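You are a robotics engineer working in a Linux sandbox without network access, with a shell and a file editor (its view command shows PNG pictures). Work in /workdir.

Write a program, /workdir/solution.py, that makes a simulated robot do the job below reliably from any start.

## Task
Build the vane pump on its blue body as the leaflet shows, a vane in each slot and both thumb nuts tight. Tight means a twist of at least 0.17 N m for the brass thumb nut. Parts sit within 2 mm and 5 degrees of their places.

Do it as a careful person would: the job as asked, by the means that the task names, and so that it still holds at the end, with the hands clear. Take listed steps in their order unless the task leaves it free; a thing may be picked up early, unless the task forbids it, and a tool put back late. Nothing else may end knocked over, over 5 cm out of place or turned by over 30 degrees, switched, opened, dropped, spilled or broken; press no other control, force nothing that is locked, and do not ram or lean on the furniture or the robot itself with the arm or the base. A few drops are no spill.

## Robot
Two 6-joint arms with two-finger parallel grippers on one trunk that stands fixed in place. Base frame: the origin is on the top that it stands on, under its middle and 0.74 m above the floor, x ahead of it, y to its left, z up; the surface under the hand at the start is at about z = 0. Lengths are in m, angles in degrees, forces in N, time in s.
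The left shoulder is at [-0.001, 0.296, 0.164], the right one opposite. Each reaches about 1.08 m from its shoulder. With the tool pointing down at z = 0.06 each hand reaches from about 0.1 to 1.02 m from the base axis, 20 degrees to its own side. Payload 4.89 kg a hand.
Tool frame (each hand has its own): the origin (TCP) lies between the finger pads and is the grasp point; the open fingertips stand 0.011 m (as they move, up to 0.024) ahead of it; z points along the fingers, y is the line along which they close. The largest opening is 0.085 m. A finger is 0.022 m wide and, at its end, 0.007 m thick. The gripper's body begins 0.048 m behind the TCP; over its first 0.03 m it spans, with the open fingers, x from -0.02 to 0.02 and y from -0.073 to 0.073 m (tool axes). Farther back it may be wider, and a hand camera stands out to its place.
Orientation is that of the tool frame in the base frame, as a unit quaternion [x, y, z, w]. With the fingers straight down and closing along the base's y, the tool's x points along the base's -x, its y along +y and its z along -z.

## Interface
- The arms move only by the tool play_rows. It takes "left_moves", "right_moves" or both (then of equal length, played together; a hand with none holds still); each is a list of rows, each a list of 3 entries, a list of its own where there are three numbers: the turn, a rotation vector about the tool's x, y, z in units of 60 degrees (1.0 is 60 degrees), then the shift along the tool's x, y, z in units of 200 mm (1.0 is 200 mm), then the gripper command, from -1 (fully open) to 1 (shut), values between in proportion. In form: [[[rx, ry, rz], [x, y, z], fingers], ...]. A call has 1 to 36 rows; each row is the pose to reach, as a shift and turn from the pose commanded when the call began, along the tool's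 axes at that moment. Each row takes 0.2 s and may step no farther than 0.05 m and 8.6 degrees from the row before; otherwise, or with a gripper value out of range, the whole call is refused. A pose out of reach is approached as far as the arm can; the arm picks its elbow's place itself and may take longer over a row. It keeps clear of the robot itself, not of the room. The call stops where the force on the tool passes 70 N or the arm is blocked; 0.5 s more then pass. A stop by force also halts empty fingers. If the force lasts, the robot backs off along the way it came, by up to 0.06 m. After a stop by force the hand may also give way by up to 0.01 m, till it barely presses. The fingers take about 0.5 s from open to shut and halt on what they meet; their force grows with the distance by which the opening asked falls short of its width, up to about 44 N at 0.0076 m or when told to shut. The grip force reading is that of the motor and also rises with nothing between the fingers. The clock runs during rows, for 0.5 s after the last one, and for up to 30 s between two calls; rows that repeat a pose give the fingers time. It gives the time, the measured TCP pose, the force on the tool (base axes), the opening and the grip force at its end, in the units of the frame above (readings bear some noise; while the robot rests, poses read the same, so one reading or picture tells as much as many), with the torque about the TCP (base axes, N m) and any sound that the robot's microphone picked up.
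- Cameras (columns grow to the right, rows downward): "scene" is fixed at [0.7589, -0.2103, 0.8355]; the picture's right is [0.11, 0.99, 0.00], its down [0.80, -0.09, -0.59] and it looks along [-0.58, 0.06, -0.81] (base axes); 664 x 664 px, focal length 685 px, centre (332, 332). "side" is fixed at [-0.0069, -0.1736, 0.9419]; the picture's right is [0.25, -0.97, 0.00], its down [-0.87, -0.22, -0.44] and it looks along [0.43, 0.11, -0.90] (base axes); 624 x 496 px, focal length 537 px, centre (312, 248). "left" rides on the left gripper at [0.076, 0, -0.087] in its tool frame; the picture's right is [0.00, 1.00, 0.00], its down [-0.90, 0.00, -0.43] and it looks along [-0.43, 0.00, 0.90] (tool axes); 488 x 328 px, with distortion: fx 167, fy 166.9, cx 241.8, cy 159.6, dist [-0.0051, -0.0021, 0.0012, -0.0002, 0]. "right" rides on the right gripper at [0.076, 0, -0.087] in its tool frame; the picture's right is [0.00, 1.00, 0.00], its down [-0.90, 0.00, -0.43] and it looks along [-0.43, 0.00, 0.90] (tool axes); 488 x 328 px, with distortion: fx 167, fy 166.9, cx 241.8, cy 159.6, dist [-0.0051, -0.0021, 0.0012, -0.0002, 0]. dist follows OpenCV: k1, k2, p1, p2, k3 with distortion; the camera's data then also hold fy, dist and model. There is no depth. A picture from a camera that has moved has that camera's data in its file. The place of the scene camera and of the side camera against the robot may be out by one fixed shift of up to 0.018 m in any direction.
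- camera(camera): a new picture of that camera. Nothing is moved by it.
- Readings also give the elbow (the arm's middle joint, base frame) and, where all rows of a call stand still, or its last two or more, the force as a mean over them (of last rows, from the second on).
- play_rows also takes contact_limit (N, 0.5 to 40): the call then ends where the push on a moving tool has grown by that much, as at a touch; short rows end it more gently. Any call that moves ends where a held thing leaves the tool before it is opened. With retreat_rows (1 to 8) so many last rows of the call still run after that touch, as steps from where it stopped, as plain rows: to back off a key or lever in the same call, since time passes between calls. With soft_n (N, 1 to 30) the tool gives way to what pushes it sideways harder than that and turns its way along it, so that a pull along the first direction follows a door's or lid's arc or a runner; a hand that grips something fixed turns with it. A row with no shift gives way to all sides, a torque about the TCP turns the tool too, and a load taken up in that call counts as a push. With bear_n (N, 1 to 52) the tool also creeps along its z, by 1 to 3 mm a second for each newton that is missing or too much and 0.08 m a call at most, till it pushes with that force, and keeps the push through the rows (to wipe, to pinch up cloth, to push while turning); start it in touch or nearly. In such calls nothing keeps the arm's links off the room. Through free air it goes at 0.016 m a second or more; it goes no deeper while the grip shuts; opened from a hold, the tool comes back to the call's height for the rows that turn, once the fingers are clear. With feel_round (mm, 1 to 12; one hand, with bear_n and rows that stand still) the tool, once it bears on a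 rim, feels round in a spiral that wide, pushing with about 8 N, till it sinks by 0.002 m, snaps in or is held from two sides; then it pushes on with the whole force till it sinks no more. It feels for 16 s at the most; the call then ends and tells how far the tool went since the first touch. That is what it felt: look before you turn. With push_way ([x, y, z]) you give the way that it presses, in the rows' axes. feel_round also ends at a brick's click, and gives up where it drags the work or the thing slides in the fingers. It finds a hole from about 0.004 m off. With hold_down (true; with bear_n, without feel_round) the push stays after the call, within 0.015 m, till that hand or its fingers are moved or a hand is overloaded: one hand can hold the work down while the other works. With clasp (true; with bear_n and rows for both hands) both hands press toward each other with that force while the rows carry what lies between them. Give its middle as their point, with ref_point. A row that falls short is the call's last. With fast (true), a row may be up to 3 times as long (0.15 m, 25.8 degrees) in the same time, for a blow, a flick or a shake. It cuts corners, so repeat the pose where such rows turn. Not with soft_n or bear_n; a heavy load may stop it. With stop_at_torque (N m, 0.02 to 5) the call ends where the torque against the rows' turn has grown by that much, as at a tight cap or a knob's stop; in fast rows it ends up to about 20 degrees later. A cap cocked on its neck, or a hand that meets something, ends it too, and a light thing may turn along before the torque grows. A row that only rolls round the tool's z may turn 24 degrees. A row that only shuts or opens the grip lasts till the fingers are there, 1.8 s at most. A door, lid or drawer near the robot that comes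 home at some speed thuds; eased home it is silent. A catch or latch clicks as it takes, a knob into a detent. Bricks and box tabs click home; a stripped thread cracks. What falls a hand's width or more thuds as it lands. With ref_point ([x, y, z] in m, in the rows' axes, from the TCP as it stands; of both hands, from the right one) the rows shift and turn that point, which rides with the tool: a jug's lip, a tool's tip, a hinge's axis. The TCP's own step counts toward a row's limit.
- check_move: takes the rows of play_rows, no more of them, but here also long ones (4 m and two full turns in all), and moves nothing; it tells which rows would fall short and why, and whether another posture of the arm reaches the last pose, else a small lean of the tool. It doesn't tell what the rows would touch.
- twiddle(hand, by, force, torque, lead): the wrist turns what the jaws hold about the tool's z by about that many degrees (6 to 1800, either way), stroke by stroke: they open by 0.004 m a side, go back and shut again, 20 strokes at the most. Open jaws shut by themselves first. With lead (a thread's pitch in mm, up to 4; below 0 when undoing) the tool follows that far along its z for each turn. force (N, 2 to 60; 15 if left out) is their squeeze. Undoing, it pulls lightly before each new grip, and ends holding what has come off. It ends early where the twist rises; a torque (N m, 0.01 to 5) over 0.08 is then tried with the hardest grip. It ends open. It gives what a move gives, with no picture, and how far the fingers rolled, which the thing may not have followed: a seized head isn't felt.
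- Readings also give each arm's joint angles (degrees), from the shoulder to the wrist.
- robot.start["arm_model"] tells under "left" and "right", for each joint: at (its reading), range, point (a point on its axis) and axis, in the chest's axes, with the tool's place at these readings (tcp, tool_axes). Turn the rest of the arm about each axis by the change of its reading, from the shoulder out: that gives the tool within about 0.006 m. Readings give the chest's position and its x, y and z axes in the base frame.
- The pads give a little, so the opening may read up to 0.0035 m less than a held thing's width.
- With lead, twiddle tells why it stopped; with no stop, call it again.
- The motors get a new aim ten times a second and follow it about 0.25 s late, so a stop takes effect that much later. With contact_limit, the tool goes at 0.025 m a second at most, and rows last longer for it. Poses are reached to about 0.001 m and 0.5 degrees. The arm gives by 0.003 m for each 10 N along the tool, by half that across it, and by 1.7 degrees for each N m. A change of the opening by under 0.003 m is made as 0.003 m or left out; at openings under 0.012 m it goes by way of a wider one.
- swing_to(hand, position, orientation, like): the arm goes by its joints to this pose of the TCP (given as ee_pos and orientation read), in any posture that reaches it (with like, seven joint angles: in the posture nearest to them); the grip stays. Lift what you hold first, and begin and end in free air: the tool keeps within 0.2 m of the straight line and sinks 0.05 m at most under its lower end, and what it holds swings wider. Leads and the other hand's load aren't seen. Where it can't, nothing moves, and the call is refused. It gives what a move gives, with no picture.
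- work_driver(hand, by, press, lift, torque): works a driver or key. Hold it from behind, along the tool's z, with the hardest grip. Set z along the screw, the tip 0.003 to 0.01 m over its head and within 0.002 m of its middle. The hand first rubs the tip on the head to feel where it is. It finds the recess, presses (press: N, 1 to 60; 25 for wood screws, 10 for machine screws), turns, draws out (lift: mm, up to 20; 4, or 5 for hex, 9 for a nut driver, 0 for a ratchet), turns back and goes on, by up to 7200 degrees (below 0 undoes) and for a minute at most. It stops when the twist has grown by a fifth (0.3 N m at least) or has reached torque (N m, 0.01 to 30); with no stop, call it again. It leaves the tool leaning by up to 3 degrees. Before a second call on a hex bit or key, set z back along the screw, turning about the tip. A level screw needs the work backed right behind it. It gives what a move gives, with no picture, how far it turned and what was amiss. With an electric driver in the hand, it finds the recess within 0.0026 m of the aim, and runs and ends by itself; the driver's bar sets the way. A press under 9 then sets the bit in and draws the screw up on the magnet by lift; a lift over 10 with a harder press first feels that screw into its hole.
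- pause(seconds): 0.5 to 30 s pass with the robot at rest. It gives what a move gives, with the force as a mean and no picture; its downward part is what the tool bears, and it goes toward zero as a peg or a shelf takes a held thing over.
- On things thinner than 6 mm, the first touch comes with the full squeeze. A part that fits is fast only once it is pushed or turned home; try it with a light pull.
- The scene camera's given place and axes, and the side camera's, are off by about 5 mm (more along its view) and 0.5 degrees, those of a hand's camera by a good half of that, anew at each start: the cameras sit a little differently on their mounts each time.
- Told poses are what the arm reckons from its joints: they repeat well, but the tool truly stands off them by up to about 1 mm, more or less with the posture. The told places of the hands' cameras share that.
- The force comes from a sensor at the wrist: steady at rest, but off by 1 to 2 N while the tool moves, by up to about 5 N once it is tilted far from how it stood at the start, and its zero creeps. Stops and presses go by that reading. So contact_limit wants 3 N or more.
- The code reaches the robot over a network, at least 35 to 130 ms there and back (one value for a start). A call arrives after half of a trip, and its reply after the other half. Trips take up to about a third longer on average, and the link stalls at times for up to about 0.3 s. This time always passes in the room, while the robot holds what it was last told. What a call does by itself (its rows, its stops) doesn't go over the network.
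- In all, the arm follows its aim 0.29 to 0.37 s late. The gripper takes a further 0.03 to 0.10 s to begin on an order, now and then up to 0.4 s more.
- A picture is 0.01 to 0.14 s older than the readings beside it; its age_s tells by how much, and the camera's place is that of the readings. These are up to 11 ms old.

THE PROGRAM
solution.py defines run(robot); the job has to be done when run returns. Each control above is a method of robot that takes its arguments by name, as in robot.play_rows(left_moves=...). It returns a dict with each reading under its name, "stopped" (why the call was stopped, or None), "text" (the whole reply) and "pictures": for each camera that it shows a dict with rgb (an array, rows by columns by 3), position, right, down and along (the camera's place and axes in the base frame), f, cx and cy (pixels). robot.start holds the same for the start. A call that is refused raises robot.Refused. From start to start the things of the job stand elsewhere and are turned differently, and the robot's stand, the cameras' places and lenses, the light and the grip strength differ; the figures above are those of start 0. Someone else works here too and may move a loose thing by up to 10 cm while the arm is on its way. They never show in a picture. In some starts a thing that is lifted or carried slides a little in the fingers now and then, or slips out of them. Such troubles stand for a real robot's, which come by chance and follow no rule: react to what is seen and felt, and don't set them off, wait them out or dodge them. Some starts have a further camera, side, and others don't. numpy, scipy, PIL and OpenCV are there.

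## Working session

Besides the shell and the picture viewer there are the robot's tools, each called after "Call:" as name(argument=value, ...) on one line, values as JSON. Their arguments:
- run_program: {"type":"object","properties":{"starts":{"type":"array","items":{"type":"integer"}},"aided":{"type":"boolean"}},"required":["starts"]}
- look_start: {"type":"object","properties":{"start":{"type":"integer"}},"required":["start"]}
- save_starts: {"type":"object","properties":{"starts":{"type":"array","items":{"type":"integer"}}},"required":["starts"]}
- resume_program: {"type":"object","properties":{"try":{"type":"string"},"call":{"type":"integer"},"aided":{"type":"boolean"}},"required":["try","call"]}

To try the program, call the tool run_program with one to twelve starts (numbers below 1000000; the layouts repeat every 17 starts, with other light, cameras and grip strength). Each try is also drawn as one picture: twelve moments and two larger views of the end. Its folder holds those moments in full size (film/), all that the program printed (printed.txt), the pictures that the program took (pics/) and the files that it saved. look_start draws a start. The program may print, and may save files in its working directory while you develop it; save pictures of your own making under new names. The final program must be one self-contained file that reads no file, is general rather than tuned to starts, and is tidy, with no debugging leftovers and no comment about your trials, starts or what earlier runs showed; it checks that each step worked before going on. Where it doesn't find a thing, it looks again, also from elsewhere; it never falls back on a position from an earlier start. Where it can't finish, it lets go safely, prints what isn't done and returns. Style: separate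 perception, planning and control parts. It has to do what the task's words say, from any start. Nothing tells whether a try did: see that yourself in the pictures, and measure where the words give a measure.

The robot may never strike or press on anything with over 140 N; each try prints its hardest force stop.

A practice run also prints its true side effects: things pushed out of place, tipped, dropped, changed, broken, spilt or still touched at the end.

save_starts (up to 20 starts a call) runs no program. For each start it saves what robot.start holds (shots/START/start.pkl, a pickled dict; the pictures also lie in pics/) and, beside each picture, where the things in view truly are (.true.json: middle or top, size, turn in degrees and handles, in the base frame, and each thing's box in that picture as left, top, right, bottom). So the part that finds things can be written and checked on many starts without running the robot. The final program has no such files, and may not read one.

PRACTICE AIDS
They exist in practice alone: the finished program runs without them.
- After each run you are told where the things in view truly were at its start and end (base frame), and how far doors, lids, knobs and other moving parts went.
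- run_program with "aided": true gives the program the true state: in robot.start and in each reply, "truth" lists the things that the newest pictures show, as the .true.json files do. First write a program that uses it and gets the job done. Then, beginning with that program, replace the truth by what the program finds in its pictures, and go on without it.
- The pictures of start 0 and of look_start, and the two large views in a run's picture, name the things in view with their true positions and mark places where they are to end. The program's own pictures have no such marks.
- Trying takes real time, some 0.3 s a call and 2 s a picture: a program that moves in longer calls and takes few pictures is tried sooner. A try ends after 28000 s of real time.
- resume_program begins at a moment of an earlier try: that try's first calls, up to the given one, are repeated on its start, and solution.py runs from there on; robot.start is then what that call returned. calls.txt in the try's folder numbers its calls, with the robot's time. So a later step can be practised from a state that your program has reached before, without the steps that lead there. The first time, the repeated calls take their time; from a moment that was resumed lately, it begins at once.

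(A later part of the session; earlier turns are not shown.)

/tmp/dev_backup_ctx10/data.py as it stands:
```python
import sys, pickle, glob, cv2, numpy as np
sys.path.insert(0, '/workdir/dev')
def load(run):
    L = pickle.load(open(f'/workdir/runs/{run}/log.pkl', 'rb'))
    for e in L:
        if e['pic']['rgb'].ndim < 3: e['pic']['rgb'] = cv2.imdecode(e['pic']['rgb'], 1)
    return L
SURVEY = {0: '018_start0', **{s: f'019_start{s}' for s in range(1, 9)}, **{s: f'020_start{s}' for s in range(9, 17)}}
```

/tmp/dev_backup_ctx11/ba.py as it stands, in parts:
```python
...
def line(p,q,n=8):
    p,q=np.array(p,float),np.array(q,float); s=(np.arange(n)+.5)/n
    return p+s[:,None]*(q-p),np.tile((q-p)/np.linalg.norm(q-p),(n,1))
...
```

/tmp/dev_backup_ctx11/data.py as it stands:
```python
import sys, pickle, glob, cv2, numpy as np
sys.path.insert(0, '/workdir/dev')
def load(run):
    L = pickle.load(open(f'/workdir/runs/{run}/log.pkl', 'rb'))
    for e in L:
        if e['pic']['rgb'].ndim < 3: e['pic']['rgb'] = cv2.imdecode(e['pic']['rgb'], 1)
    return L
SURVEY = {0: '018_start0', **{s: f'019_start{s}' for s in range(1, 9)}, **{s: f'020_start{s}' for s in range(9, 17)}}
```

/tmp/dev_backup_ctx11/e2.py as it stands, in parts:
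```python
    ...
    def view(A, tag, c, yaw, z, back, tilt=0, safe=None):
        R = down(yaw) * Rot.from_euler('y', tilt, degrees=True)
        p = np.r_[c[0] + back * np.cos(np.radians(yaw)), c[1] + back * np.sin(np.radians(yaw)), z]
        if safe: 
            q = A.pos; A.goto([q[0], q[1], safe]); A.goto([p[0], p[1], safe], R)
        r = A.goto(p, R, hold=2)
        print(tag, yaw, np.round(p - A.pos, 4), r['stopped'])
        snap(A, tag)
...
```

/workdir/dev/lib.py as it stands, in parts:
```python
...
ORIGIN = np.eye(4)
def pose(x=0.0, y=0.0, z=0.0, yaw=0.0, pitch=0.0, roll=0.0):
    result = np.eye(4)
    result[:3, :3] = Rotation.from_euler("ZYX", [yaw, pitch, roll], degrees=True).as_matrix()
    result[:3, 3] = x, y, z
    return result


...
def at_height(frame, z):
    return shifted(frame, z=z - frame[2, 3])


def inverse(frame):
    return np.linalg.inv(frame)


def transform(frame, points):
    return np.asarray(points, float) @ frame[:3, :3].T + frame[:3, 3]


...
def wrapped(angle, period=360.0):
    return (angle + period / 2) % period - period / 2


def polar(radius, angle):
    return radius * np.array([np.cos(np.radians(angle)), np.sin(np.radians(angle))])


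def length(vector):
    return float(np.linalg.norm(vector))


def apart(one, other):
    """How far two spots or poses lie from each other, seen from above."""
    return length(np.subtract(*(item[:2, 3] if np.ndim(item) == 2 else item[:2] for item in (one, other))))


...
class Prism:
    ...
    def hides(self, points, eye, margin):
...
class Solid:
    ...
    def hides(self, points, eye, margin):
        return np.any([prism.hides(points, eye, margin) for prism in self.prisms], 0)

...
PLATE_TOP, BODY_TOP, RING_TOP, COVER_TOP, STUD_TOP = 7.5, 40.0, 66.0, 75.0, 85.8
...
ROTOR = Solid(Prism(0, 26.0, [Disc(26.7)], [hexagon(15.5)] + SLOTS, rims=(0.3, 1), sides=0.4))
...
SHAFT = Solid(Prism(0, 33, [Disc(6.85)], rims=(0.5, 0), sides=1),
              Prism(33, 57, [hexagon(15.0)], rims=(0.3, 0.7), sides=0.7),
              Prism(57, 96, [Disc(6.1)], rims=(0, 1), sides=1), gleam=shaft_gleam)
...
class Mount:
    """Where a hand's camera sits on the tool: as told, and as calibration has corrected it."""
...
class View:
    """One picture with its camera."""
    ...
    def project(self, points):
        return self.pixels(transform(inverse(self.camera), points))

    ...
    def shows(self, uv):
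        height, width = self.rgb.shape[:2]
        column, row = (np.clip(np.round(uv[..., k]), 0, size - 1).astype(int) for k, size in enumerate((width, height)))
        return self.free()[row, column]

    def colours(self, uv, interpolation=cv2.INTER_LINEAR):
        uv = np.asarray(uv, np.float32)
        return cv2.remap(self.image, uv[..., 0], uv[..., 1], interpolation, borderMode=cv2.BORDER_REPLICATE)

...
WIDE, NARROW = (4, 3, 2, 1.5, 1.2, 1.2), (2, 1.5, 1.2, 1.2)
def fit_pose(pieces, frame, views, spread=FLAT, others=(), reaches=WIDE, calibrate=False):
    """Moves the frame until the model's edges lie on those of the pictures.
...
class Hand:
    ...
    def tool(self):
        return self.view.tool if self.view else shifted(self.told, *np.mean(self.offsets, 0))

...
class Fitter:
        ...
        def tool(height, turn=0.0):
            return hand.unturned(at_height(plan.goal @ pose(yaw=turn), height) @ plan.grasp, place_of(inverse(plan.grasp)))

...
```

Call:
run_program(starts=[117,118,119,120,121,122,123,124,125,126,127,129], aided=false)

```text
start 117: the program ran to its end; ended at 1331 s after 692 calls; force stops 0; side effects: none; picture: runs/055_start117/film.png
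truly, at the start (base frame, m): pump dowel middle [0.258, -0.112, 0.029], turned 168.0 degrees; pump dowel middle [0.237, -0.205, 0.029], turned 168.0 degrees; hex drive shaft middle [0.248, -0.159, 0.053], turned -102.0 degrees; slotted rotor middle [0.105, 0.121, 0.013], turned 10.0 degrees; carbon vane middle [0.174, -0.093, 0.018], turned -102.0 degrees; carbon vane middle [0.164, -0.14, 0.018], turned -102.0 degrees; carbon vane middle [0.153, -0.187, 0.018], turned -102.0 degrees; carbon vane middle [0.211, -0.101, 0.018], turned -102.0 degrees; carbon vane middle [0.201, -0.148, 0.018], turned -102.0 degrees; carbon vane middle [0.19, -0.195, 0.018], turned -102.0 degrees; black cam ring middle [0.146, 0.273, 0.013], turned 56.0 degrees; pump cover middle [0.365, 0.167, 0.013], turned -131.0 degrees; brass thumb nut middle [0.45, -0.063, 0.011], turned -67.0 degrees; brass thumb nut middle [0.377, 0.057, 0.011], turned -78.0 degrees; vane pump leaflet middle [0.61, 0.088, 0.133], turned -94.0 degrees; change gear leaflet middle [0.589, -0.585, 0.133], turned -90.0 degrees
truly, at the end (base frame, m): pump dowel middle [0.333, 0.071, 0.05], turned -180.0 degrees; pump dowel middle [0.253, 0.029, 0.05], turned 180.0 degrees; hex drive shaft middle [0.29, 0.055, 0.056], turned -90.0 degrees; slotted rotor middle [0.29, 0.054, 0.053], turned -30.0 degrees; carbon vane middle [0.272, 0.065, 0.053], turned 150.0 degrees; carbon vane middle [0.273, 0.045, 0.053], turned -150.0 degrees; carbon vane middle [0.29, 0.035, 0.053], turned -90.0 degrees; carbon vane middle [0.307, 0.045, 0.053], turned 150.0 degrees; carbon vane middle [0.307, 0.064, 0.053], turned -150.0 degrees; black cam ring middle [0.293, 0.055, 0.053], turned -90.0 degrees; pump cover middle [0.293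, 0.055, 0.079], turned -90.0 degrees; brass thumb nut middle [0.306, 0.012, 0.086], turned -49.0 degrees; brass thumb nut middle [0.274, 0.098, 0.086], turned -22.0 degrees; vane holder middle [0.209, -0.15, 0.007], turned -102.0 degrees; vane pump leaflet middle [0.61, 0.088, 0.133], turned -94.0 degrees
The pump is built and both thumb nuts are tight.

start 118: the program ran to its end; ended at 1485 s after 716 calls; force stops 0; side effects: none; picture: runs/055_start118/film.png
truly, at the start (base frame, m): pump dowel middle [0.265, -0.096, 0.029], turned 158.0 degrees; pump dowel middle [0.229, -0.185, 0.029], turned 158.0 degrees; hex drive shaft middle [0.247, -0.141, 0.053], turned -112.0 degrees; slotted rotor middle [0.211, 0.142, 0.013], turned -134.0 degrees; carbon vane middle [0.185, -0.064, 0.018], turned -112.0 degrees; carbon vane middle [0.167, -0.108, 0.018], turned -112.0 degrees; carbon vane middle [0.149, -0.153, 0.018], turned -112.0 degrees; carbon vane middle [0.22, -0.078, 0.018], turned -112.0 degrees; carbon vane middle [0.202, -0.123, 0.018], turned -112.0 degrees; carbon vane middle [0.184, -0.167, 0.018], turned -112.0 degrees; black cam ring middle [0.266, 0.352, 0.013], turned 103.0 degrees; pump cover middle [0.4, 0.155, 0.013], turned -101.0 degrees; brass thumb nut middle [0.375, 0.012, 0.011], turned -134.0 degrees; brass thumb nut middle [0.401, -0.199, 0.011], turned 21.0 degrees; vane pump leaflet middle [0.597, 0.052, 0.133], turned -91.0 degrees; bright steel gear middle [0.35, -0.34, 0.006], turned -91.0 degrees
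truly, at the end (base frame, m): pump dowel middle [0.333, 0.07, 0.05], turned 180.0 degrees; pump dowel middle [0.253, 0.029, 0.05], turned 180.0 degrees; hex drive shaft middle [0.29, 0.055, 0.056], turned -91.0 degrees; slotted rotor middle [0.29, 0.055, 0.053], turned -91.0 degrees; carbon vane middle [0.272, 0.045, 0.053], turned -151.0 degrees; carbon vane middle [0.289, 0.035, 0.053], turned -91.0 degrees; carbon vane middle [0.306, 0.045, 0.053], turned 149.0 degrees; carbon vane middle [0.307, 0.064, 0.053], turned -151.0 degrees; black cam ring middle [0.293, 0.055, 0.053], turned -90.0 degrees; pump cover middle [0.293, 0.055, 0.079], turned -90.0 degrees; brass thumb nut middle [0.306, 0.012, 0.086], turned -121.0 degrees; brass thumb nut middle [0.274, 0.098, 0.086], turned 68.0 degrees; vane holder middle [0.21, -0.126, 0.007], turned -112.0 degrees; vane pump leaflet middle [0.597, 0.052, 0.133], turned -91.0 degrees
thumb nut 1: the thumb nut isn't between the fingers.
The pump is built and both thumb nuts are tight.

start 119: the program ran to its end; ended at 1423 s after 693 calls; force stops 0; side effects: none; picture: runs/055_start119/film.png
truly, at the start (base frame, m): pump dowel middle [0.374, -0.204, 0.029], turned 159.0 degrees; pump dowel middle [0.34, -0.293, 0.029], turned 159.0 degrees; hex drive shaft middle [0.357, -0.248, 0.053], turned -111.0 degrees; slotted rotor middle [0.313, 0.189, 0.013], turned 164.0 degrees; carbon vane middle [0.294, -0.173, 0.018], turned -111.0 degrees; carbon vane middle [0.277, -0.218, 0.018], turned -111.0 degrees; carbon vane middle [0.26, -0.263, 0.018], turned -111.0 degrees; carbon vane middle [0.329, -0.187, 0.018], turned -111.0 degrees; carbon vane middle [0.312, -0.231, 0.018],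 turned -111.0 degrees; carbon vane middle [0.295, -0.276, 0.018], turned -111.0 degrees; black cam ring middle [0.153, 0.052, 0.013], turned 166.0 degrees; pump cover middle [0.419, 0.072, 0.013], turned 28.0 degrees; brass thumb nut middle [0.299, 0.094, 0.011], turned -134.0 degrees; brass thumb nut middle [0.256, -0.362, 0.011], turned -28.0 degrees; vane pump leaflet middle [0.628, -0.084, 0.133], turned -89.0 degrees; change gear leaflet middle [0.588, -0.685, 0.133], turned -90.0 degrees
truly, at the end (base frame, m): pump dowel middle [0.333, -0.03, 0.05], turned 150.0 degrees; pump dowel middle [0.253, -0.071, 0.05], turned 150.0 degrees; hex drive shaft middle [0.29, -0.045, 0.056], turned -91.0 degrees; slotted rotor middle [0.29, -0.045, 0.053], turned 149.0 degrees; carbon vane middle [0.29, -0.026, 0.053], turned -91.0 degrees; carbon vane middle [0.273, -0.035, 0.053], turned 149.0 degrees; carbon vane middle [0.272, -0.055, 0.053], turned -151.0 degrees; carbon vane middle [0.289, -0.065, 0.053], turned -91.0 degrees; carbon vane middle [0.306, -0.055, 0.053], turned 149.0 degrees; carbon vane middle [0.307, -0.036, 0.053], turned -151.0 degrees; black cam ring middle [0.293, -0.045, 0.053], turned -90.0 degrees; pump cover middle [0.293, -0.045, 0.079], turned -90.0 degrees; brass thumb nut middle [0.306, -0.088, 0.086], turned 179.0 degrees; brass thumb nut middle [0.274, -0.002, 0.086], turned -40.0 degrees; vane holder middle [0.32, -0.234, 0.007], turned -111.0 degrees; vane pump leaflet middle [0.628, -0.084, 0.133], turned -89.0 degrees
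The pump is built and both thumb nuts are tight.

start 120: the program ran to its end; ended at 1385 s after 697 calls; force stops 0; side effects: none; picture: runs/055_start120/film.png
truly, at the start (base frame, m): pump dowel middle [0.357, -0.162, 0.029], turned 174.0 degrees; pump dowel middle [0.348, -0.257, 0.029], turned 174.0 degrees; hex drive shaft middle [0.353, -0.209, 0.053], turned -96.0 degrees; slotted rotor middle [0.181, 0.24, 0.013], turned 112.0 degrees; carbon vane middle [0.272, -0.153, 0.018], turned -96.0 degrees; carbon vane middle [0.267, -0.2, 0.018], turned -96.0 degrees; carbon vane middle [0.262, -0.248, 0.018], turned -96.0 degrees; carbon vane middle [0.31, -0.157, 0.018], turned -96.0 degrees; carbon vane middle [0.305, -0.204, 0.018], turned -96.0 degrees; carbon vane middle [0.3, -0.252, 0.018], turned -96.0 degrees; black cam ring middle [0.28, 0.082, 0.013], turned -87.0 degrees; pump cover middle [0.413, 0.153, 0.013], turned -105.0 degrees; brass thumb nut middle [0.243, -0.322, 0.011], turned -144.0 degrees; brass thumb nut middle [0.464, -0.133, 0.011], turned 158.0 degrees; vane pump leaflet middle [0.607, -0.061, 0.133], turned -88.0 degrees; change gear leaflet middle [0.589, -0.685, 0.133], turned -90.0 degrees
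truly, at the end (base frame, m): pump dowel middle [0.333, -0.029, 0.05], turned 150.0 degrees; pump dowel middle [0.253, -0.071, 0.05], turned 150.0 degrees; hex drive shaft middle [0.29, -0.045, 0.056], turned -90.0 degrees; slotted rotor middle [0.29, -0.046, 0.053], turned 90.0 degrees; carbon vane middle [0.289, -0.026, 0.053], turned -90.0 degrees; carbon vane middle [0.272, -0.035, 0.053], turned 150.0 degrees; carbon vane middle [0.272, -0.055, 0.053], turned -150.0 degrees; carbon vane middle [0.29, -0.065, 0.053], turned -90.0 degrees; carbon vane middle [0.307, -0.055, 0.053], turned 150.0 degrees; carbon vane middle [0.306, -0.036, 0.053], turned -150.0 degrees; black cam ring middle [0.293, -0.045, 0.053], turned -90.0 degrees; pump cover middle [0.293, -0.045, 0.079], turned -90.0 degrees; brass thumb nut middle [0.306, -0.088, 0.086], turned -151.0 degrees; brass thumb nut middle [0.274, -0.002, 0.086], turned 89.0 degrees; vane holder middle [0.313, -0.205, 0.007], turned -96.0 degrees; vane pump leaflet middle [0.607, -0.061, 0.133], turned -88.0 degrees
The pump is built and both thumb nuts are tight.

start 121: the program ran to its end; ended at 1425 s after 694 calls; force stops 0; side effects: none; picture: runs/055_start121/film.png
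truly, at the start (base frame, m): pump dowel middle [0.259, 0.056, 0.029], turned 176.0 degrees; pump dowel middle [0.253, -0.039, 0.029], turned 176.0 degrees; hex drive shaft middle [0.256, 0.008, 0.053], turned -94.0 degrees; slotted rotor middle [0.243, 0.382, 0.013], turned -116.0 degrees; carbon vane middle [0.173, 0.062, 0.018], turned -94.0 degrees; carbon vane middle [0.17, 0.014, 0.018], turned -94.0 degrees; carbon vane middle [0.167, -0.034, 0.018], turned -94.0 degrees; carbon vane middle [0.211, 0.06, 0.018], turned -94.0 degrees; carbon vane middle [0.208, 0.012, 0.018], turned -94.0 degrees; carbon vane middle [0.205, -0.036, 0.018], turned -94.0 degrees; black cam ring middle [0.057, 0.161, 0.013], turned 45.0 degrees; pump cover middle [0.395, 0.309, 0.013], turned -149.0 degrees; brass thumb nut middle [0.383, 0.195, 0.011], turned -46.0 degrees; brass thumb nut middle [0.434, -0.053, 0.011], turned -8.0 degrees; vane pump leaflet middle [0.61, 0.197, 0.133], turned -84.0 degrees; bright steel gear middle [0.35, -0.24, 0.006], turned -91.0 degrees
truly, at the end (base frame, m): pump dowel middle [0.253, 0.129, 0.05], turned -180.0 degrees; hex drive shaft middle [0.29, 0.155, 0.056], turned -91.0 degrees; slotted rotor middle [0.29, 0.154, 0.053], turned -151.0 degrees; carbon vane middle [0.29, 0.174, 0.053], turned -91.0 degrees; black cam ring middle [0.293, 0.155, 0.053], turned -90.0 degrees; pump cover middle [0.293, 0.155, 0.079], turned -90.0 degrees; brass thumb nut middle [0.274, 0.198, 0.086], turned 0.0 degrees; brass thumb nut middle [0.306, 0.112, 0.086], turned 44.0 degrees; vane holder middle [0.216, 0.011, 0.007], turned -94.0 degrees; vane pump leaflet middle [0.61, 0.197, 0.133], turned -84.0 degrees
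The pump is built and both thumb nuts are tight.

start 122: the program ran to its end; ended at 1687 s after 892 calls; force stops 0; side effects: none; picture: runs/055_start122/film.png
truly, at the start (base frame, m): pump dowel middle [0.288, 0.358, 0.029], turned 157.0 degrees; pump dowel middle [0.251, 0.269, 0.029], turned 157.0 degrees; hex drive shaft middle [0.269, 0.314, 0.053], turned -113.0 degrees; slotted rotor middle [0.167, 0.891, 0.013], turned 115.0 degrees; carbon vane middle [0.209, 0.391, 0.018], turned -113.0 degrees; carbon vane middle [0.19, 0.347, 0.018], turned -113.0 degrees; carbon vane middle [0.172, 0.303, 0.018], turned -113.0 degrees; carbon vane middle [0.244, 0.377, 0.018], turned -113.0 degrees; carbon vane middle [0.225, 0.332, 0.018], turned -113.0 degrees; carbon vane middle [0.206, 0.288, 0.018], turned -113.0 degrees; black cam ring middle [0.05, 0.663, 0.013], turned 64.0 degrees; pump cover middle [0.376, 0.775, 0.013], turned -67.0 degrees; brass thumb nut middle [0.224, 0.653, 0.011], turned -42.0 degrees; brass thumb nut middle [0.374, 0.554, 0.011], turned -36.0 degrees; change gear leaflet middle [0.589, -0.085, 0.133], turned -90.0 degrees; brown fiber gear middle [0.35, 0.07, 0.006], turned -88.0 degrees
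truly, at the end (base frame, m): pump dowel middle [0.333, 0.57, 0.05], turned 176.0 degrees; pump dowel middle [0.253, 0.529, 0.05], turned 180.0 degrees; hex drive shaft middle [0.29, 0.555, 0.056], turned -29.0 degrees; slotted rotor middle [0.29, 0.554, 0.053], turned 91.0 degrees; carbon vane middle [0.29, 0.574, 0.053], turned -89.0 degrees; carbon vane middle [0.272, 0.565, 0.053], turned -29.0 degrees; carbon vane middle [0.272, 0.544, 0.053], turned -149.0 degrees; carbon vane middle [0.29, 0.535, 0.053], turned -89.0 degrees; carbon vane middle [0.307, 0.545, 0.053], turned 151.0 degrees; carbon vane middle [0.306, 0.564, 0.053], turned -149.0 degrees; black cam ring middle [0.293, 0.555, 0.053], turned -90.0 degrees; pump cover middle [0.293, 0.555, 0.079], turned -90.0 degrees; brass thumb nut middle [0.275, 0.598, 0.086], turned -85.0 degrees; brass thumb nut middle [0.306, 0.512, 0.086], turned 14.0 degrees; vane holder middle [0.233, 0.33, 0.007], turned -113.0 degrees; vane pump leaflet middle [0.628, 0.604, 0.133], turned -88.0 degrees
The pump is built and both thumb nuts are tight.

start 123: the program ran to its end; ended at 1354 s after 688 calls; force stops 0; side effects: none; picture: runs/055_start123/film.png
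truly, at the start (base frame, m): pump dowel middle [0.373, -0.087, 0.029], turned -174.0 degrees; pump dowel middle [0.383, -0.182, 0.029], turned -174.0 degrees; hex drive shaft middle [0.378, -0.134, 0.053], turned -84.0 degrees; slotted rotor middle [0.182, 0.321, 0.013], turned 159.0 degrees; carbon vane middle [0.288, -0.096, 0.018], turned -84.0 degrees; carbon vane middle [0.293, -0.144, 0.018], turned -84.0 degrees; carbon vane middle [0.298, -0.191, 0.018], turned -84.0 degrees; carbon vane middle [0.325, -0.092, 0.018], turned -84.0 degrees; carbon vane middle [0.331, -0.14, 0.018], turned -84.0 degrees; carbon vane middle [0.336, -0.187, 0.018], turned -84.0 degrees; black cam ring middle [0.126, 0.113, 0.013], turned -77.0 degrees; pump cover middle [0.352, 0.152, 0.013], turned -124.0 degrees; brass thumb nut middle [0.231, -0.175, 0.011], turned 26.0 degrees; brass thumb nut middle [0.447, -0.227, 0.011], turned 127.0 degrees; vane pump leaflet middle [0.579, 0.035, 0.133], turned -91.0 degrees; bright steel gear middle [0.3, -0.39, 0.006], turned -91.0 degrees
truly, at the end (base frame, m): pump dowel middle [0.283, 0.02, 0.05], turned 180.0 degrees; pump dowel middle [0.203, -0.021, 0.05], turned 180.0 degrees; hex drive shaft middle [0.24, 0.005, 0.056], turned -30.0 degrees; slotted rotor middle [0.24, 0.004, 0.053], turned 90.0 degrees; carbon vane middle [0.239, 0.024, 0.053], turned -90.0 degrees; carbon vane middle [0.222, 0.015, 0.053], turned 150.0 degrees; carbon vane middle [0.223, -0.005, 0.053], turned -150.0 degrees; carbon vane middle [0.24, -0.015, 0.053], turned -90.0 degrees; carbon vane middle [0.257, -0.005, 0.053], turned 150.0 degrees; carbon vane middle [0.259, 0.016, 0.053], turned -150.0 degrees; black cam ring middle [0.243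, 0.005, 0.053], turned -90.0 degrees; pump cover middle [0.243, 0.005, 0.079], turned -90.0 degrees; brass thumb nut middle [0.224, 0.048, 0.086], turned 41.0 degrees; brass thumb nut middle [0.256, -0.038, 0.086], turned 144.0 degrees; vane holder middle [0.338, -0.139, 0.007], turned -84.0 degrees; vane pump leaflet middle [0.579, 0.035, 0.133], turned -91.0 degrees
The pump is built and both thumb nuts are tight.

start 124: the program ran to its end; ended at 1465 s after 729 calls; force stops 0; side effects: none; picture: runs/055_start124/film.png
truly, at the start (base frame, m): pump dowel middle [0.287, -0.086, 0.029], turned -172.0 degrees; pump dowel middle [0.3, -0.181, 0.029], turned -172.0 degrees; hex drive shaft middle [0.294, -0.134, 0.053], turned -82.0 degrees; slotted rotor middle [0.182, 0.287, 0.013], turned -169.0 degrees; carbon vane middle [0.202, -0.098, 0.018], turned -82.0 degrees; carbon vane middle [0.209, -0.146, 0.018], turned -82.0 degrees; carbon vane middle [0.215, -0.193, 0.018], turned -82.0 degrees; carbon vane middle [0.239, -0.093, 0.018], turned -82.0 degrees; carbon vane middle [0.246, -0.14, 0.018], turned -82.0 degrees; carbon vane middle [0.253, -0.188, 0.018], turned -82.0 degrees; black cam ring middle [0.153, 0.033, 0.013], turned -119.0 degrees; pump cover middle [0.34, 0.249, 0.013], turned 109.0 degrees; brass thumb nut middle [0.384, 0.019, 0.011], turned -103.0 degrees; brass thumb nut middle [0.311, -0.268, 0.011], turned -124.0 degrees; vane pump leaflet middle [0.596, 0.079, 0.133], turned -92.0 degrees; bright steel gear middle [0.35, -0.34, 0.006], turned -91.0 degrees
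truly, at the end (base frame, m): pump dowel middle [0.333, 0.07, 0.05], turned 180.0 degrees; pump dowel middle [0.253, 0.029, 0.05], turned 180.0 degrees; hex drive shaft middle [0.29, 0.055, 0.056], turned -91.0 degrees; slotted rotor middle [0.29, 0.054, 0.053], turned -151.0 degrees; carbon vane middle [0.29, 0.074, 0.053], turned -91.0 degrees; carbon vane middle [0.272, 0.065, 0.053], turned 150.0 degrees; carbon vane middle [0.273, 0.045, 0.053], turned -151.0 degrees; carbon vane middle [0.29, 0.035, 0.053], turned -91.0 degrees; carbon vane middle [0.307, 0.045, 0.053], turned 149.0 degrees; carbon vane middle [0.307, 0.064, 0.053], turned -151.0 degrees; black cam ring middle [0.293, 0.055, 0.053], turned -90.0 degrees; pump cover middle [0.293, 0.055, 0.079], turned -90.0 degrees; brass thumb nut middle [0.274, 0.098, 0.086], turned -52.0 degrees; brass thumb nut middle [0.306, 0.012, 0.086], turned -103.0 degrees; vane holder middle [0.254, -0.139, 0.007], turned -82.0 degrees; vane pump leaflet middle [0.596, 0.079, 0.133], turned -92.0 degrees
cam ring: the cam ring isn't between the fingers.
The pump is built and both thumb nuts are tight.

start 125: the program ran to its end; ended at 1546 s after 768 calls; force stops 0; side effects: none; picture: runs/055_start125/film.png
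truly, at the start (base frame, m): pump dowel middle [0.371, -0.113, 0.029], turned -148.0 degrees; pump dowel middle [0.421, -0.194, 0.029], turned -148.0 degrees; hex drive shaft middle [0.396, -0.154, 0.053], turned -58.0 degrees; slotted rotor middle [0.201, -0.026, 0.013], turned 66.0 degrees; carbon vane middle [0.298, -0.158, 0.018], turned -58.0 degrees; carbon vane middle [0.323, -0.199, 0.018], turned -58.0 degrees; carbon vane middle [0.348, -0.24, 0.018], turned -58.0 degrees; carbon vane middle [0.33, -0.138, 0.018], turned -58.0 degrees; carbon vane middle [0.355, -0.179, 0.018], turned -58.0 degrees; carbon vane middle [0.381, -0.22, 0.018], turned -58.0 degrees; black cam ring middle [0.284, 0.167, 0.013], turned -21.0 degrees; pump cover middle [0.267, 0.341, 0.013], turned 76.0 degrees; brass thumb nut middle [0.224, -0.197, 0.011], turned 51.0 degrees; brass thumb nut middle [0.069, -0.099, 0.011], turned 85.0 degrees; vane pump leaflet middle [0.588, 0.031, 0.133], turned -89.0 degrees; change gear leaflet middle [0.589, -0.635, 0.133], turned -90.0 degrees
truly, at the end (base frame, m): pump dowel middle [0.333, 0.021, 0.05], turned -90.0 degrees; pump dowel middle [0.253, -0.021, 0.05], turned -60.0 degrees; hex drive shaft middle [0.29, 0.005, 0.056], turned -30.0 degrees; slotted rotor middle [0.29, 0.005, 0.053], turned 90.0 degrees; carbon vane middle [0.29, 0.024, 0.053], turned 90.0 degrees; carbon vane middle [0.272, 0.015, 0.053], turned -30.0 degrees; carbon vane middle [0.272, -0.005, 0.053], turned 30.0 degrees; carbon vane middle [0.29, -0.015, 0.053], turned 90.0 degrees; carbon vane middle [0.306, -0.005, 0.053], turned -30.0 degrees; carbon vane middle [0.306, 0.015, 0.053], turned 30.0 degrees; black cam ring middle [0.292, 0.005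, 0.053], turned -90.0 degrees; pump cover middle [0.292, 0.005, 0.079], turned -90.0 degrees; brass thumb nut middle [0.274, 0.048, 0.086], turned 76.0 degrees; brass thumb nut middle [0.306, -0.038, 0.086], turned 43.0 degrees; vane holder middle [0.362, -0.175, 0.007], turned -58.0 degrees; vane pump leaflet middle [0.588, 0.031, 0.133], turned -89.0 degrees
rotor: the part slipped from the fingers.
vane 4: the part slipped from the fingers.
The pump is built and both thumb nuts are tight.

start 126: the program ran to its end; ended at 1829 s after 872 calls; force stops 0; side effects: none; picture: runs/055_start126/film.png
truly, at the start (base frame, m): pump dowel middle [0.353, -0.096, 0.029], turned 159.0 degrees; pump dowel middle [0.318, -0.185, 0.029], turned 159.0 degrees; hex drive shaft middle [0.335, -0.141, 0.053], turned -111.0 degrees; slotted rotor middle [0.187, 0.261, 0.013], turned -30.0 degrees; carbon vane middle [0.273, -0.064, 0.018], turned -111.0 degrees; carbon vane middle [0.255, -0.109, 0.018], turned -111.0 degrees; carbon vane middle [0.238, -0.154, 0.018], turned -111.0 degrees; carbon vane middle [0.308, -0.078, 0.018], turned -111.0 degrees; carbon vane middle [0.291, -0.123, 0.018], turned -111.0 degrees; carbon vane middle [0.273, -0.168, 0.018], turned -111.0 degrees; black cam ring middle [0.148, 0.051, 0.013], turned -179.0 degrees; pump cover middle [0.355, 0.273, 0.013], turned -94.0 degrees; brass thumb nut middle [0.382, 0.126, 0.011], turned -14.0 degrees; brass thumb nut middle [0.465, -0.028, 0.011], turned -91.0 degrees; vane pump leaflet middle [0.609, 0.064, 0.133], turned -89.0 degrees; bright steel gear middle [0.35, -0.34, 0.006], turned -91.0 degrees
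truly, at the end (base frame, m): pump dowel middle [0.333, 0.071, 0.05], turned 179.0 degrees; pump dowel middle [0.253, 0.029, 0.05], turned 180.0 degrees; hex drive shaft middle [0.29, 0.055, 0.056], turned -90.0 degrees; slotted rotor middle [0.29, 0.055, 0.053], turned -31.0 degrees; carbon vane middle [0.307, 0.045, 0.053], turned -31.0 degrees; carbon vane middle [0.308, 0.065, 0.053], turned 30.0 degrees; carbon vane middle [0.29, 0.074, 0.053], turned -91.0 degrees; carbon vane middle [0.29, 0.035, 0.053], turned -91.0 degrees; carbon vane middle [0.273, 0.065, 0.053], turned 150.0 degrees; carbon vane middle [0.272, 0.045, 0.053], turned -150.0 degrees; black cam ring middle [0.292, 0.055, 0.053], turned -90.0 degrees; pump cover middle [0.292, 0.055, 0.079], turned -90.0 degrees; brass thumb nut middle [0.274, 0.098, 0.086], turned 33.0 degrees; brass thumb nut middle [0.306, 0.012, 0.086], turned -74.0 degrees; vane holder middle [0.298, -0.126, 0.007], turned -112.0 degrees; vane pump leaflet middle [0.609, 0.064, 0.133], turned -89.0 degrees
vane 2: the part slipped from the fingers.
vane 2: the part slipped from the fingers.
The pump is built and both thumb nuts are tight.

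start 127: the program ran to its end; ended at 1466 s after 733 calls; force stops 0; side effects: none; picture: runs/055_start127/film.png
truly, at the start (base frame, m): pump dowel middle [0.379, -0.021, 0.029], turned 162.0 degrees; pump dowel middle [0.349, -0.112, 0.029], turned 162.0 degrees; hex drive shaft middle [0.364, -0.066, 0.053], turned -108.0 degrees; slotted rotor middle [0.268, 0.287, 0.013], turned 17.0 degrees; carbon vane middle [0.297, 0.006, 0.018], turned -108.0 degrees; carbon vane middle [0.282, -0.039, 0.018], turned -108.0 degrees; carbon vane middle [0.267, -0.085, 0.018], turned -108.0 degrees; carbon vane middle [0.333, -0.006, 0.018], turned -108.0 degrees; carbon vane middle [0.318, -0.051, 0.018], turned -108.0 degrees; carbon vane middle [0.303, -0.097, 0.018], turned -108.0 degrees; black cam ring middle [0.119, 0.087, 0.013], turned 105.0 degrees; pump cover middle [0.425, 0.199, 0.013], turned 35.0 degrees; brass thumb nut middle [0.246, -0.185, 0.011], turned -27.0 degrees; brass thumb nut middle [0.207, -0.082, 0.011], turned -86.0 degrees; vane pump leaflet middle [0.622, 0.26, 0.133], turned -88.0 degrees; change gear leaflet middle [0.589, -0.485, 0.133], turned -90.0 degrees
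truly, at the end (base frame, m): pump dowel middle [0.333, 0.171, 0.05], turned 180.0 degrees; pump dowel middle [0.253, 0.129, 0.05], turned 180.0 degrees; hex drive shaft middle [0.29, 0.155, 0.056], turned -91.0 degrees; slotted rotor middle [0.29, 0.155, 0.053], turned 30.0 degrees; carbon vane middle [0.29, 0.174, 0.053], turned -90.0 degrees; carbon vane middle [0.272, 0.165, 0.053], turned 150.0 degrees; carbon vane middle [0.273, 0.145, 0.053], turned -150.0 degrees; carbon vane middle [0.29, 0.135, 0.053], turned -90.0 degrees; carbon vane middle [0.307, 0.145, 0.053], turned 150.0 degrees; carbon vane middle [0.307, 0.164, 0.053], turned -150.0 degrees; black cam ring middle [0.293, 0.155, 0.053], turned -90.0 degrees; pump cover middle [0.292, 0.155, 0.079], turned -90.0 degrees; brass thumb nut middle [0.306, 0.112, 0.086], turned -14.0 degrees; brass thumb nut middle [0.275, 0.198, 0.086], turned -98.0 degrees; vane holder middle [0.326, -0.054, 0.007], turned -108.0 degrees; vane pump leaflet middle [0.622, 0.26, 0.133], turned -88.0 degrees
vane 6: the part slipped from the fingers.
cover: the part slipped from the fingers.
The pump is built and both thumb nuts are tight.

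start 129: the program ran to its end; ended at 1382 s after 700 calls; force stops 1, the hardest at 70 N; side effects: none; picture: runs/055_start129/film.png
truly, at the start (base frame, m): pump dowel middle [0.214, -0.191, 0.029], turned -154.0 degrees; pump dowel middle [0.256, -0.278, 0.029], turned -154.0 degrees; hex drive shaft middle [0.235, -0.234, 0.053], turned -64.0 degrees; slotted rotor middle [0.377, -0.002, 0.013], turned -155.0 degrees; carbon vane middle [0.137, -0.228, 0.018], turned -64.0 degrees; carbon vane middle [0.158, -0.272, 0.018], turned -64.0 degrees; carbon vane middle [0.178, -0.315, 0.018], turned -64.0 degrees; carbon vane middle [0.171, -0.212, 0.018], turned -64.0 degrees; carbon vane middle [0.192, -0.255, 0.018], turned -64.0 degrees; carbon vane middle [0.213, -0.298, 0.018], turned -64.0 degrees; black cam ring middle [0.18, 0.117, 0.013], turned 64.0 degrees; pump cover middle [0.355, 0.245, 0.013], turned 94.0 degrees; brass thumb nut middle [0.388, -0.151, 0.011], turned -51.0 degrees; brass thumb nut middle [0.329, -0.116, 0.011], turned 126.0 degrees; change gear leaflet middle [0.539, -0.685, 0.133], turned -90.0 degrees; bright steel gear middle [0.3, -0.44, 0.006], turned -91.0 degrees
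truly, at the end (base frame, m): pump dowel middle [0.283, -0.029, 0.05], turned 150.0 degrees; pump dowel middle [0.203, -0.071, 0.05], turned -60.0 degrees; hex drive shaft middle [0.24, -0.045, 0.056], turned -31.0 degrees; slotted rotor middle [0.24, -0.045, 0.053], turned -91.0 degrees; carbon vane middle [0.24, -0.026, 0.053], turned -91.0 degrees; carbon vane middle [0.223, -0.035, 0.053], turned -30.0 degrees; carbon vane middle [0.222, -0.055, 0.053], turned 29.0 degrees; carbon vane middle [0.24, -0.065, 0.053], turned -90.0 degrees; carbon vane middle [0.26, -0.057, 0.053], turned -31.0 degrees; carbon vane middle [0.257, -0.036, 0.053], turned 29.0 degrees; black cam ring middle [0.243, -0.045, 0.053], turned -90.0 degrees; pump cover middle [0.243, -0.045, 0.079], turned -90.0 degrees; brass thumb nut middle [0.224, -0.002, 0.086], turned -123.0 degrees; brass thumb nut middle [0.256, -0.088, 0.086], turned 108.0 degrees; vane holder middle [0.199, -0.252, 0.007], turned -64.0 degrees; vane pump leaflet middle [0.563, 0.074, 0.133], turned -88.0 degrees
vane 2: the stroke toward the shaft was held up.
The pump is built and both thumb nuts are tight.
```

```bash
cd /workdir/dev && grep -n "LOG\b\|LOG\.\|pickle" devlog.py | head; cat > vm1.py <<'EOF'
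import glob, os, pickle, numpy as np
from data import load
from lib import *
rows = []
for path in sorted(glob.glob('/workdir/runs/0[345]*/log.pkl')):
    run = path.split('/')[-2]
    if int(run[:3]) < 36: continue
    L = load(run)
    last = None
    for e in L:
        T = e.get('truth') or []
        get = lambda n: [t for t in T if t['name'] == n]
        if not get('slotted rotor') or abs(get('slotted rotor')[0]['centre'][2] - .053) > .002: continue
        if any(t['centre'][2] > .07 for t in get('pump cover')): continue
        c = np.array(get('slotted rotor')[0]['centre'][:2]) * 1000
        vs = [np.array(t['centre'][:2]) * 1000 - c for t in get('carbon vane') if abs(t['centre'][2] - .053) < .0015]
        if len(vs) == 6 and last is None:
            last = sorted((round((np.degrees(np.arctan2(v[1], v[0])) + 90) / 60) % 6, round(length(v))) for v in vs)
            print(run, [r for _, r in last], end='; ')
print(); print(L[0].keys())
EOF
python vm1.py
```

```text
4:import pickle, time as _time, traceback
5:LOG = []
15:    LOG.append(dict(side=side, pic=pic, opening=opening, mount=None if mount is None else mount.error.copy(),
36:    self.index = len(LOG) - 1
48:    pickle.dump(LOG, open("log.pkl", "wb"))
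036_start33 [23, 21, 20, 20, 21, 21]; 037_start49 [21, 20, 20, 21, 21, 21]; 037_start50 [21, 21, 20, 20, 20, 19]; 037_start52 [20, 20, 20, 20, 20, 20]; 037_start53 [22, 26, 21, 20, 20, 21]; 037_start56 [22, 20, 20, 22, 20, 21]; 037_start58 [20, 20, 21, 20, 21, 21]; 037_start59 [20, 21, 21, 20, 20, 20]; 038_start53 [22, 26, 21, 20, 20, 21]; 040_start53 [22, 26, 21, 20, 20, 21]; 042_start53 [22, 26, 21, 20, 20, 21]; 043_start53 [22, 26, 21, 20, 20, 21]; 044_start60 [20, 22, 20, 23, 21, 21]; 044_start65 [19, 20, 21, 21, 21, 21]; 044_start68 [20, 20, 20, 20, 20, 20]; 044_start69 [21, 19, 20, 20, 20, 21]; 044_start71 [20, 21, 21, 20, 20, 20]; 045_start60 [20, 22, 20, 23, 21, 21]; 046_start60 [20, 22, 20, 23, 21, 21]; 047_start60 [20, 22, 20, 23, 21, 21]; 054_start112 [21, 20, 20, 20, 20, 21]; 
dict_keys(['side', 'pic', 'opening', 'mount', 'calibrated', 'truth', 'notes', 'time'])
```

```bash
cd /workdir/dev && cat > vm2.py <<'EOF'
import glob, sys, pickle, numpy as np, cv2
from data import load
from lib import *
def cases(run, zs=(60, 165)):
    for k, e in enumerate(load(run)):
        T = e.get('truth') or []
        get = lambda n: [t for t in T if t['name'] == n]
        if not get('slotted rotor') or abs(get('slotted rotor')[0]['centre'][2] - .053) > .002 or not e['calibrated']: continue
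        if any(t['centre'][2] > .03 for t in get('pump cover')): continue
        m = Mount(); m.error = e['mount']; m.calibrated = True
        v = View(e['pic'], m, e['opening'])
        c = np.array(get('slotted rotor')[0]['centre'][:2]) * 1000
        if not zs[0] < v.tool[2, 3] < zs[1] or apart(v.eye, c) > 90 or 1 < e['opening'] < 60: continue
        yaw = -90 + wrapped(get('slotted rotor')[0]['yaw'] + 90, 60)
        fit = fit_pose([(ROTOR, ORIGIN)], pose(*c, BODY_TOP, yaw), [v], (3, 3, 0, 0, 0, 2), [(SHAFT, pose(*c, 8, -90))], WIDE)
        if fit.score < 0.3: continue
        vs = [np.array(t['centre'][:2]) * 1000 - c for t in get('carbon vane') if abs(t['centre'][2] - .053) < .0015]
        for n in range(4):
            u = polar(1, yaw + 60 * n)
            r = max([w @ u for w in vs], default=0)
            if r > 17: yield k, v, fit, n, r
def strip(v, frame, n):
    rs, ys = np.arange(8, 38, .25), np.arange(-9, 9.1, .25)
    grid = np.stack([*np.meshgrid(rs, ys), np.full((len(ys), len(rs)), 26.0)], -1)
    pts = transform(frame @ pose(yaw=60 * n), grid)
    uv = v.project(pts)
    flat = pts.reshape(-1, 3)
    ok = v.shows(uv) & ~SHAFT.hides(transform(inverse(at_height(frame, 8)), flat), transform(inverse(at_height(frame, 8)), v.eye), 1.0).reshape(uv.shape[:2])
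    return v.colours(uv, cv2.INTER_CUBIC), ok, rs, ys
if __name__ == '__main__':
    out = []
    for run in sys.argv[2:]:
        for k, v, fit, n, r in cases(run):
            im, ok, rs, ys = strip(v, fit.pose, n)
            if ok[abs(ys) < 3][:, rs > 21].all():
                out.append(dict(run=run, k=k, n=n, r=r, im=im, eye=transform(inverse(fit.pose @ pose(yaw=60 * n)), v.eye), grain=v.grain, score=fit.score))
    pickle.dump(out, open(sys.argv[1], 'wb')); print(len(out), sum(o['r'] > 21.7 for o in out))
EOF
python vm2.py /tmp/vs.pkl 036_start33 037_start49 037_start50 037_start52 037_start53 037_start56 037_start58 037_start59 044_start60 044_start65 044_start68 044_start69 044_start71 047_start60 054_start112 && python - <<'EOF'
import pickle, numpy as np, cv2
o = pickle.load(open('/tmp/vs.pkl','rb'))
rng = np.random.default_rng(0)
hi = [x for x in o if x['r'] > 21.7]; lo = [x for x in o if x['r'] <= 21.7]
def pick(L, n):
    runs = sorted({x['run'] for x in L}); out = []
    for i in range(n):
        c = [x for x in L if x['run'] == runs[i % len(runs)]]; out.append(c[rng.integers(len(c))])
    return out
tiles = []
for x in sorted(pick(hi, 24) + pick(lo, 24), key=lambda x: x['r']):
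    im = (255 * (np.clip(x['im'], 0, 255) / 255) ** .7).astype(np.uint8)[..., ::-1].copy()
    im = cv2.resize(im, (150, 91))
    u = int((x['r'] + 7.4 - 8) * 5); cv2.line(im, (u, 80), (u, 90), (0, 0, 255), 1)
    cv2.putText(im, f"{x['run'][-2:]} {x['n']} {x['r']:.1f}", (2, 10), 0, .38, (0, 255, 255), 1); tiles.append(im)
cv2.imwrite('/tmp/strips.png', np.vstack([np.hstack(tiles[i:i + 8]) for i in range(0, 48, 8)]))
EOF
```

```text
465 37
```

View /tmp/strips.png

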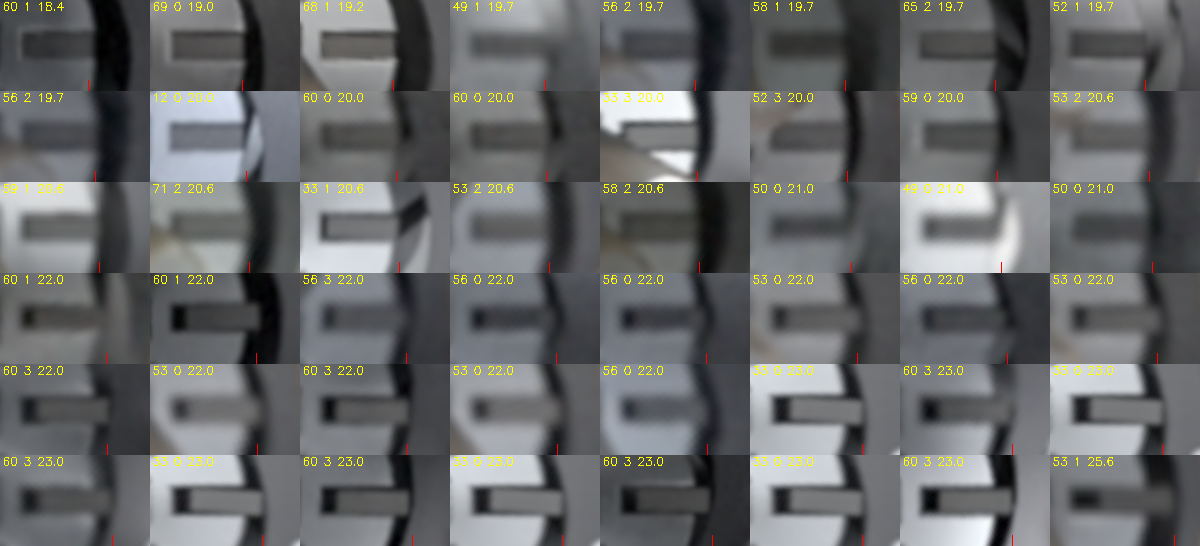

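```bash
cd /workdir/dev && cat > vm3.py <<'EOF'
import pickle, numpy as np, sys
from data import load
from lib import *
from vm2 import cases
def gap_width(view, slot, others):
    radii = np.arange(12.5, 25, 0.25)
    points = transform(slot, np.array([[(r, y, 26.0) for y in (-1.2, 0, 1.2)] for r in radii]))
    flat = points.reshape(-1, 3)
    if not view.shows(view.project(flat)).all() or any(s.hides(transform(inverse(at), flat), transform(inverse(at), view.eye), 1.0).any() for s, at in others):
        return None
    light = view.colours(view.project(points)).sum(-1).mean(1)
    shade = 1 - light / np.median(light[radii > 20.5])
    return light, shade, radii
out = []
for run in sys.argv[1:]:
    for k, v, fit, n, r in cases(run):
        g = gap_width(v, fit.pose @ pose(yaw=60 * n), [(SHAFT, at_height(fit.pose, 8))])
        if g: out.append(dict(run=run, k=k, n=n, r=r, light=g[0], shade=g[1], radii=g[2], eye=transform(inverse(fit.pose @ pose(yaw=60 * n)), v.eye), score=fit.score))
pickle.dump(out, open('/tmp/vg.pkl', 'wb'))
EOF
python vm3.py 036_start33 037_start49 037_start50 037_start52 037_start53 037_start56 037_start58 037_start59 044_start60 044_start65 044_start68 044_start69 044_start71 047_start60 054_start112 && cat > vm4.py <<'EOF'
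import pickle, numpy as np
o = pickle.load(open('/tmp/vg.pkl','rb'))
R = np.array([x['r'] for x in o])
def area(x): return np.clip(x['shade'][x['radii'] < 20], 0, 1).sum() * .25
def dip(x): return x['shade'][x['radii'] < 20].max()
def rel(x):
    l, r = x['light'], x['radii']
    v = np.median(l[(r > 19.5) & (r < 22)])
    return np.clip(1 - l[r < 19.5] / v - 0.08, 0, 1).sum() * .25
for name, f in (('area', area), ('dip', dip), ('rel', rel)):
    F = np.array([f(x) for x in o]); print(name)
    for a, b in ((17, 19.6), (19.6, 20.4), (20.4, 21.4), (21.4, 22.4), (22.4, 23.4), (23.4, 30)):
        s = (R >= a) & (R < b)
        if s.any(): print('  ', a, b, s.sum(), np.percentile(F[s], [0, 10, 50, 90, 100]).round(2))
EOF
python vm4.py
```

```text
area
   17 19.6 151 [0.   0.07 0.27 0.67 2.04]
   19.6 20.4 203 [0.   0.06 0.36 0.94 1.83]
   20.4 21.4 41 [0.08 0.28 0.52 0.96 1.86]
   21.4 22.4 22 [0.68 0.93 1.74 2.42 3.2 ]
   22.4 23.4 12 [1.76 1.99 2.8  3.29 3.36]
   23.4 30 1 [3.03 3.03 3.03 3.03 3.03]
dip
   17 19.6 151 [-0.01  0.03  0.09  0.19  0.43]
   19.6 20.4 203 [-0.05  0.03  0.11  0.27  0.61]
   20.4 21.4 41 [0.06 0.11 0.22 0.46 0.75]
   21.4 22.4 22 [0.26 0.38 0.59 0.85 0.94]
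   22.4 23.4 12 [0.62 0.68 0.86 0.93 0.96]
   23.4 30 1 [0.61 0.61 0.61 0.61 0.61]
rel
   17 19.6 151 [0.   0.   0.   0.15 0.67]
   19.6 20.4 203 [0.   0.   0.02 0.27 0.99]
   20.4 21.4 41 [0.   0.03 0.17 0.47 1.03]
   21.4 22.4 22 [0.27 0.53 1.16 1.93 2.21]
   22.4 23.4 12 [1.48 1.57 2.22 2.46 2.7 ]
   23.4 30 1 [2.48 2.48 2.48 2.48 2.48]
```

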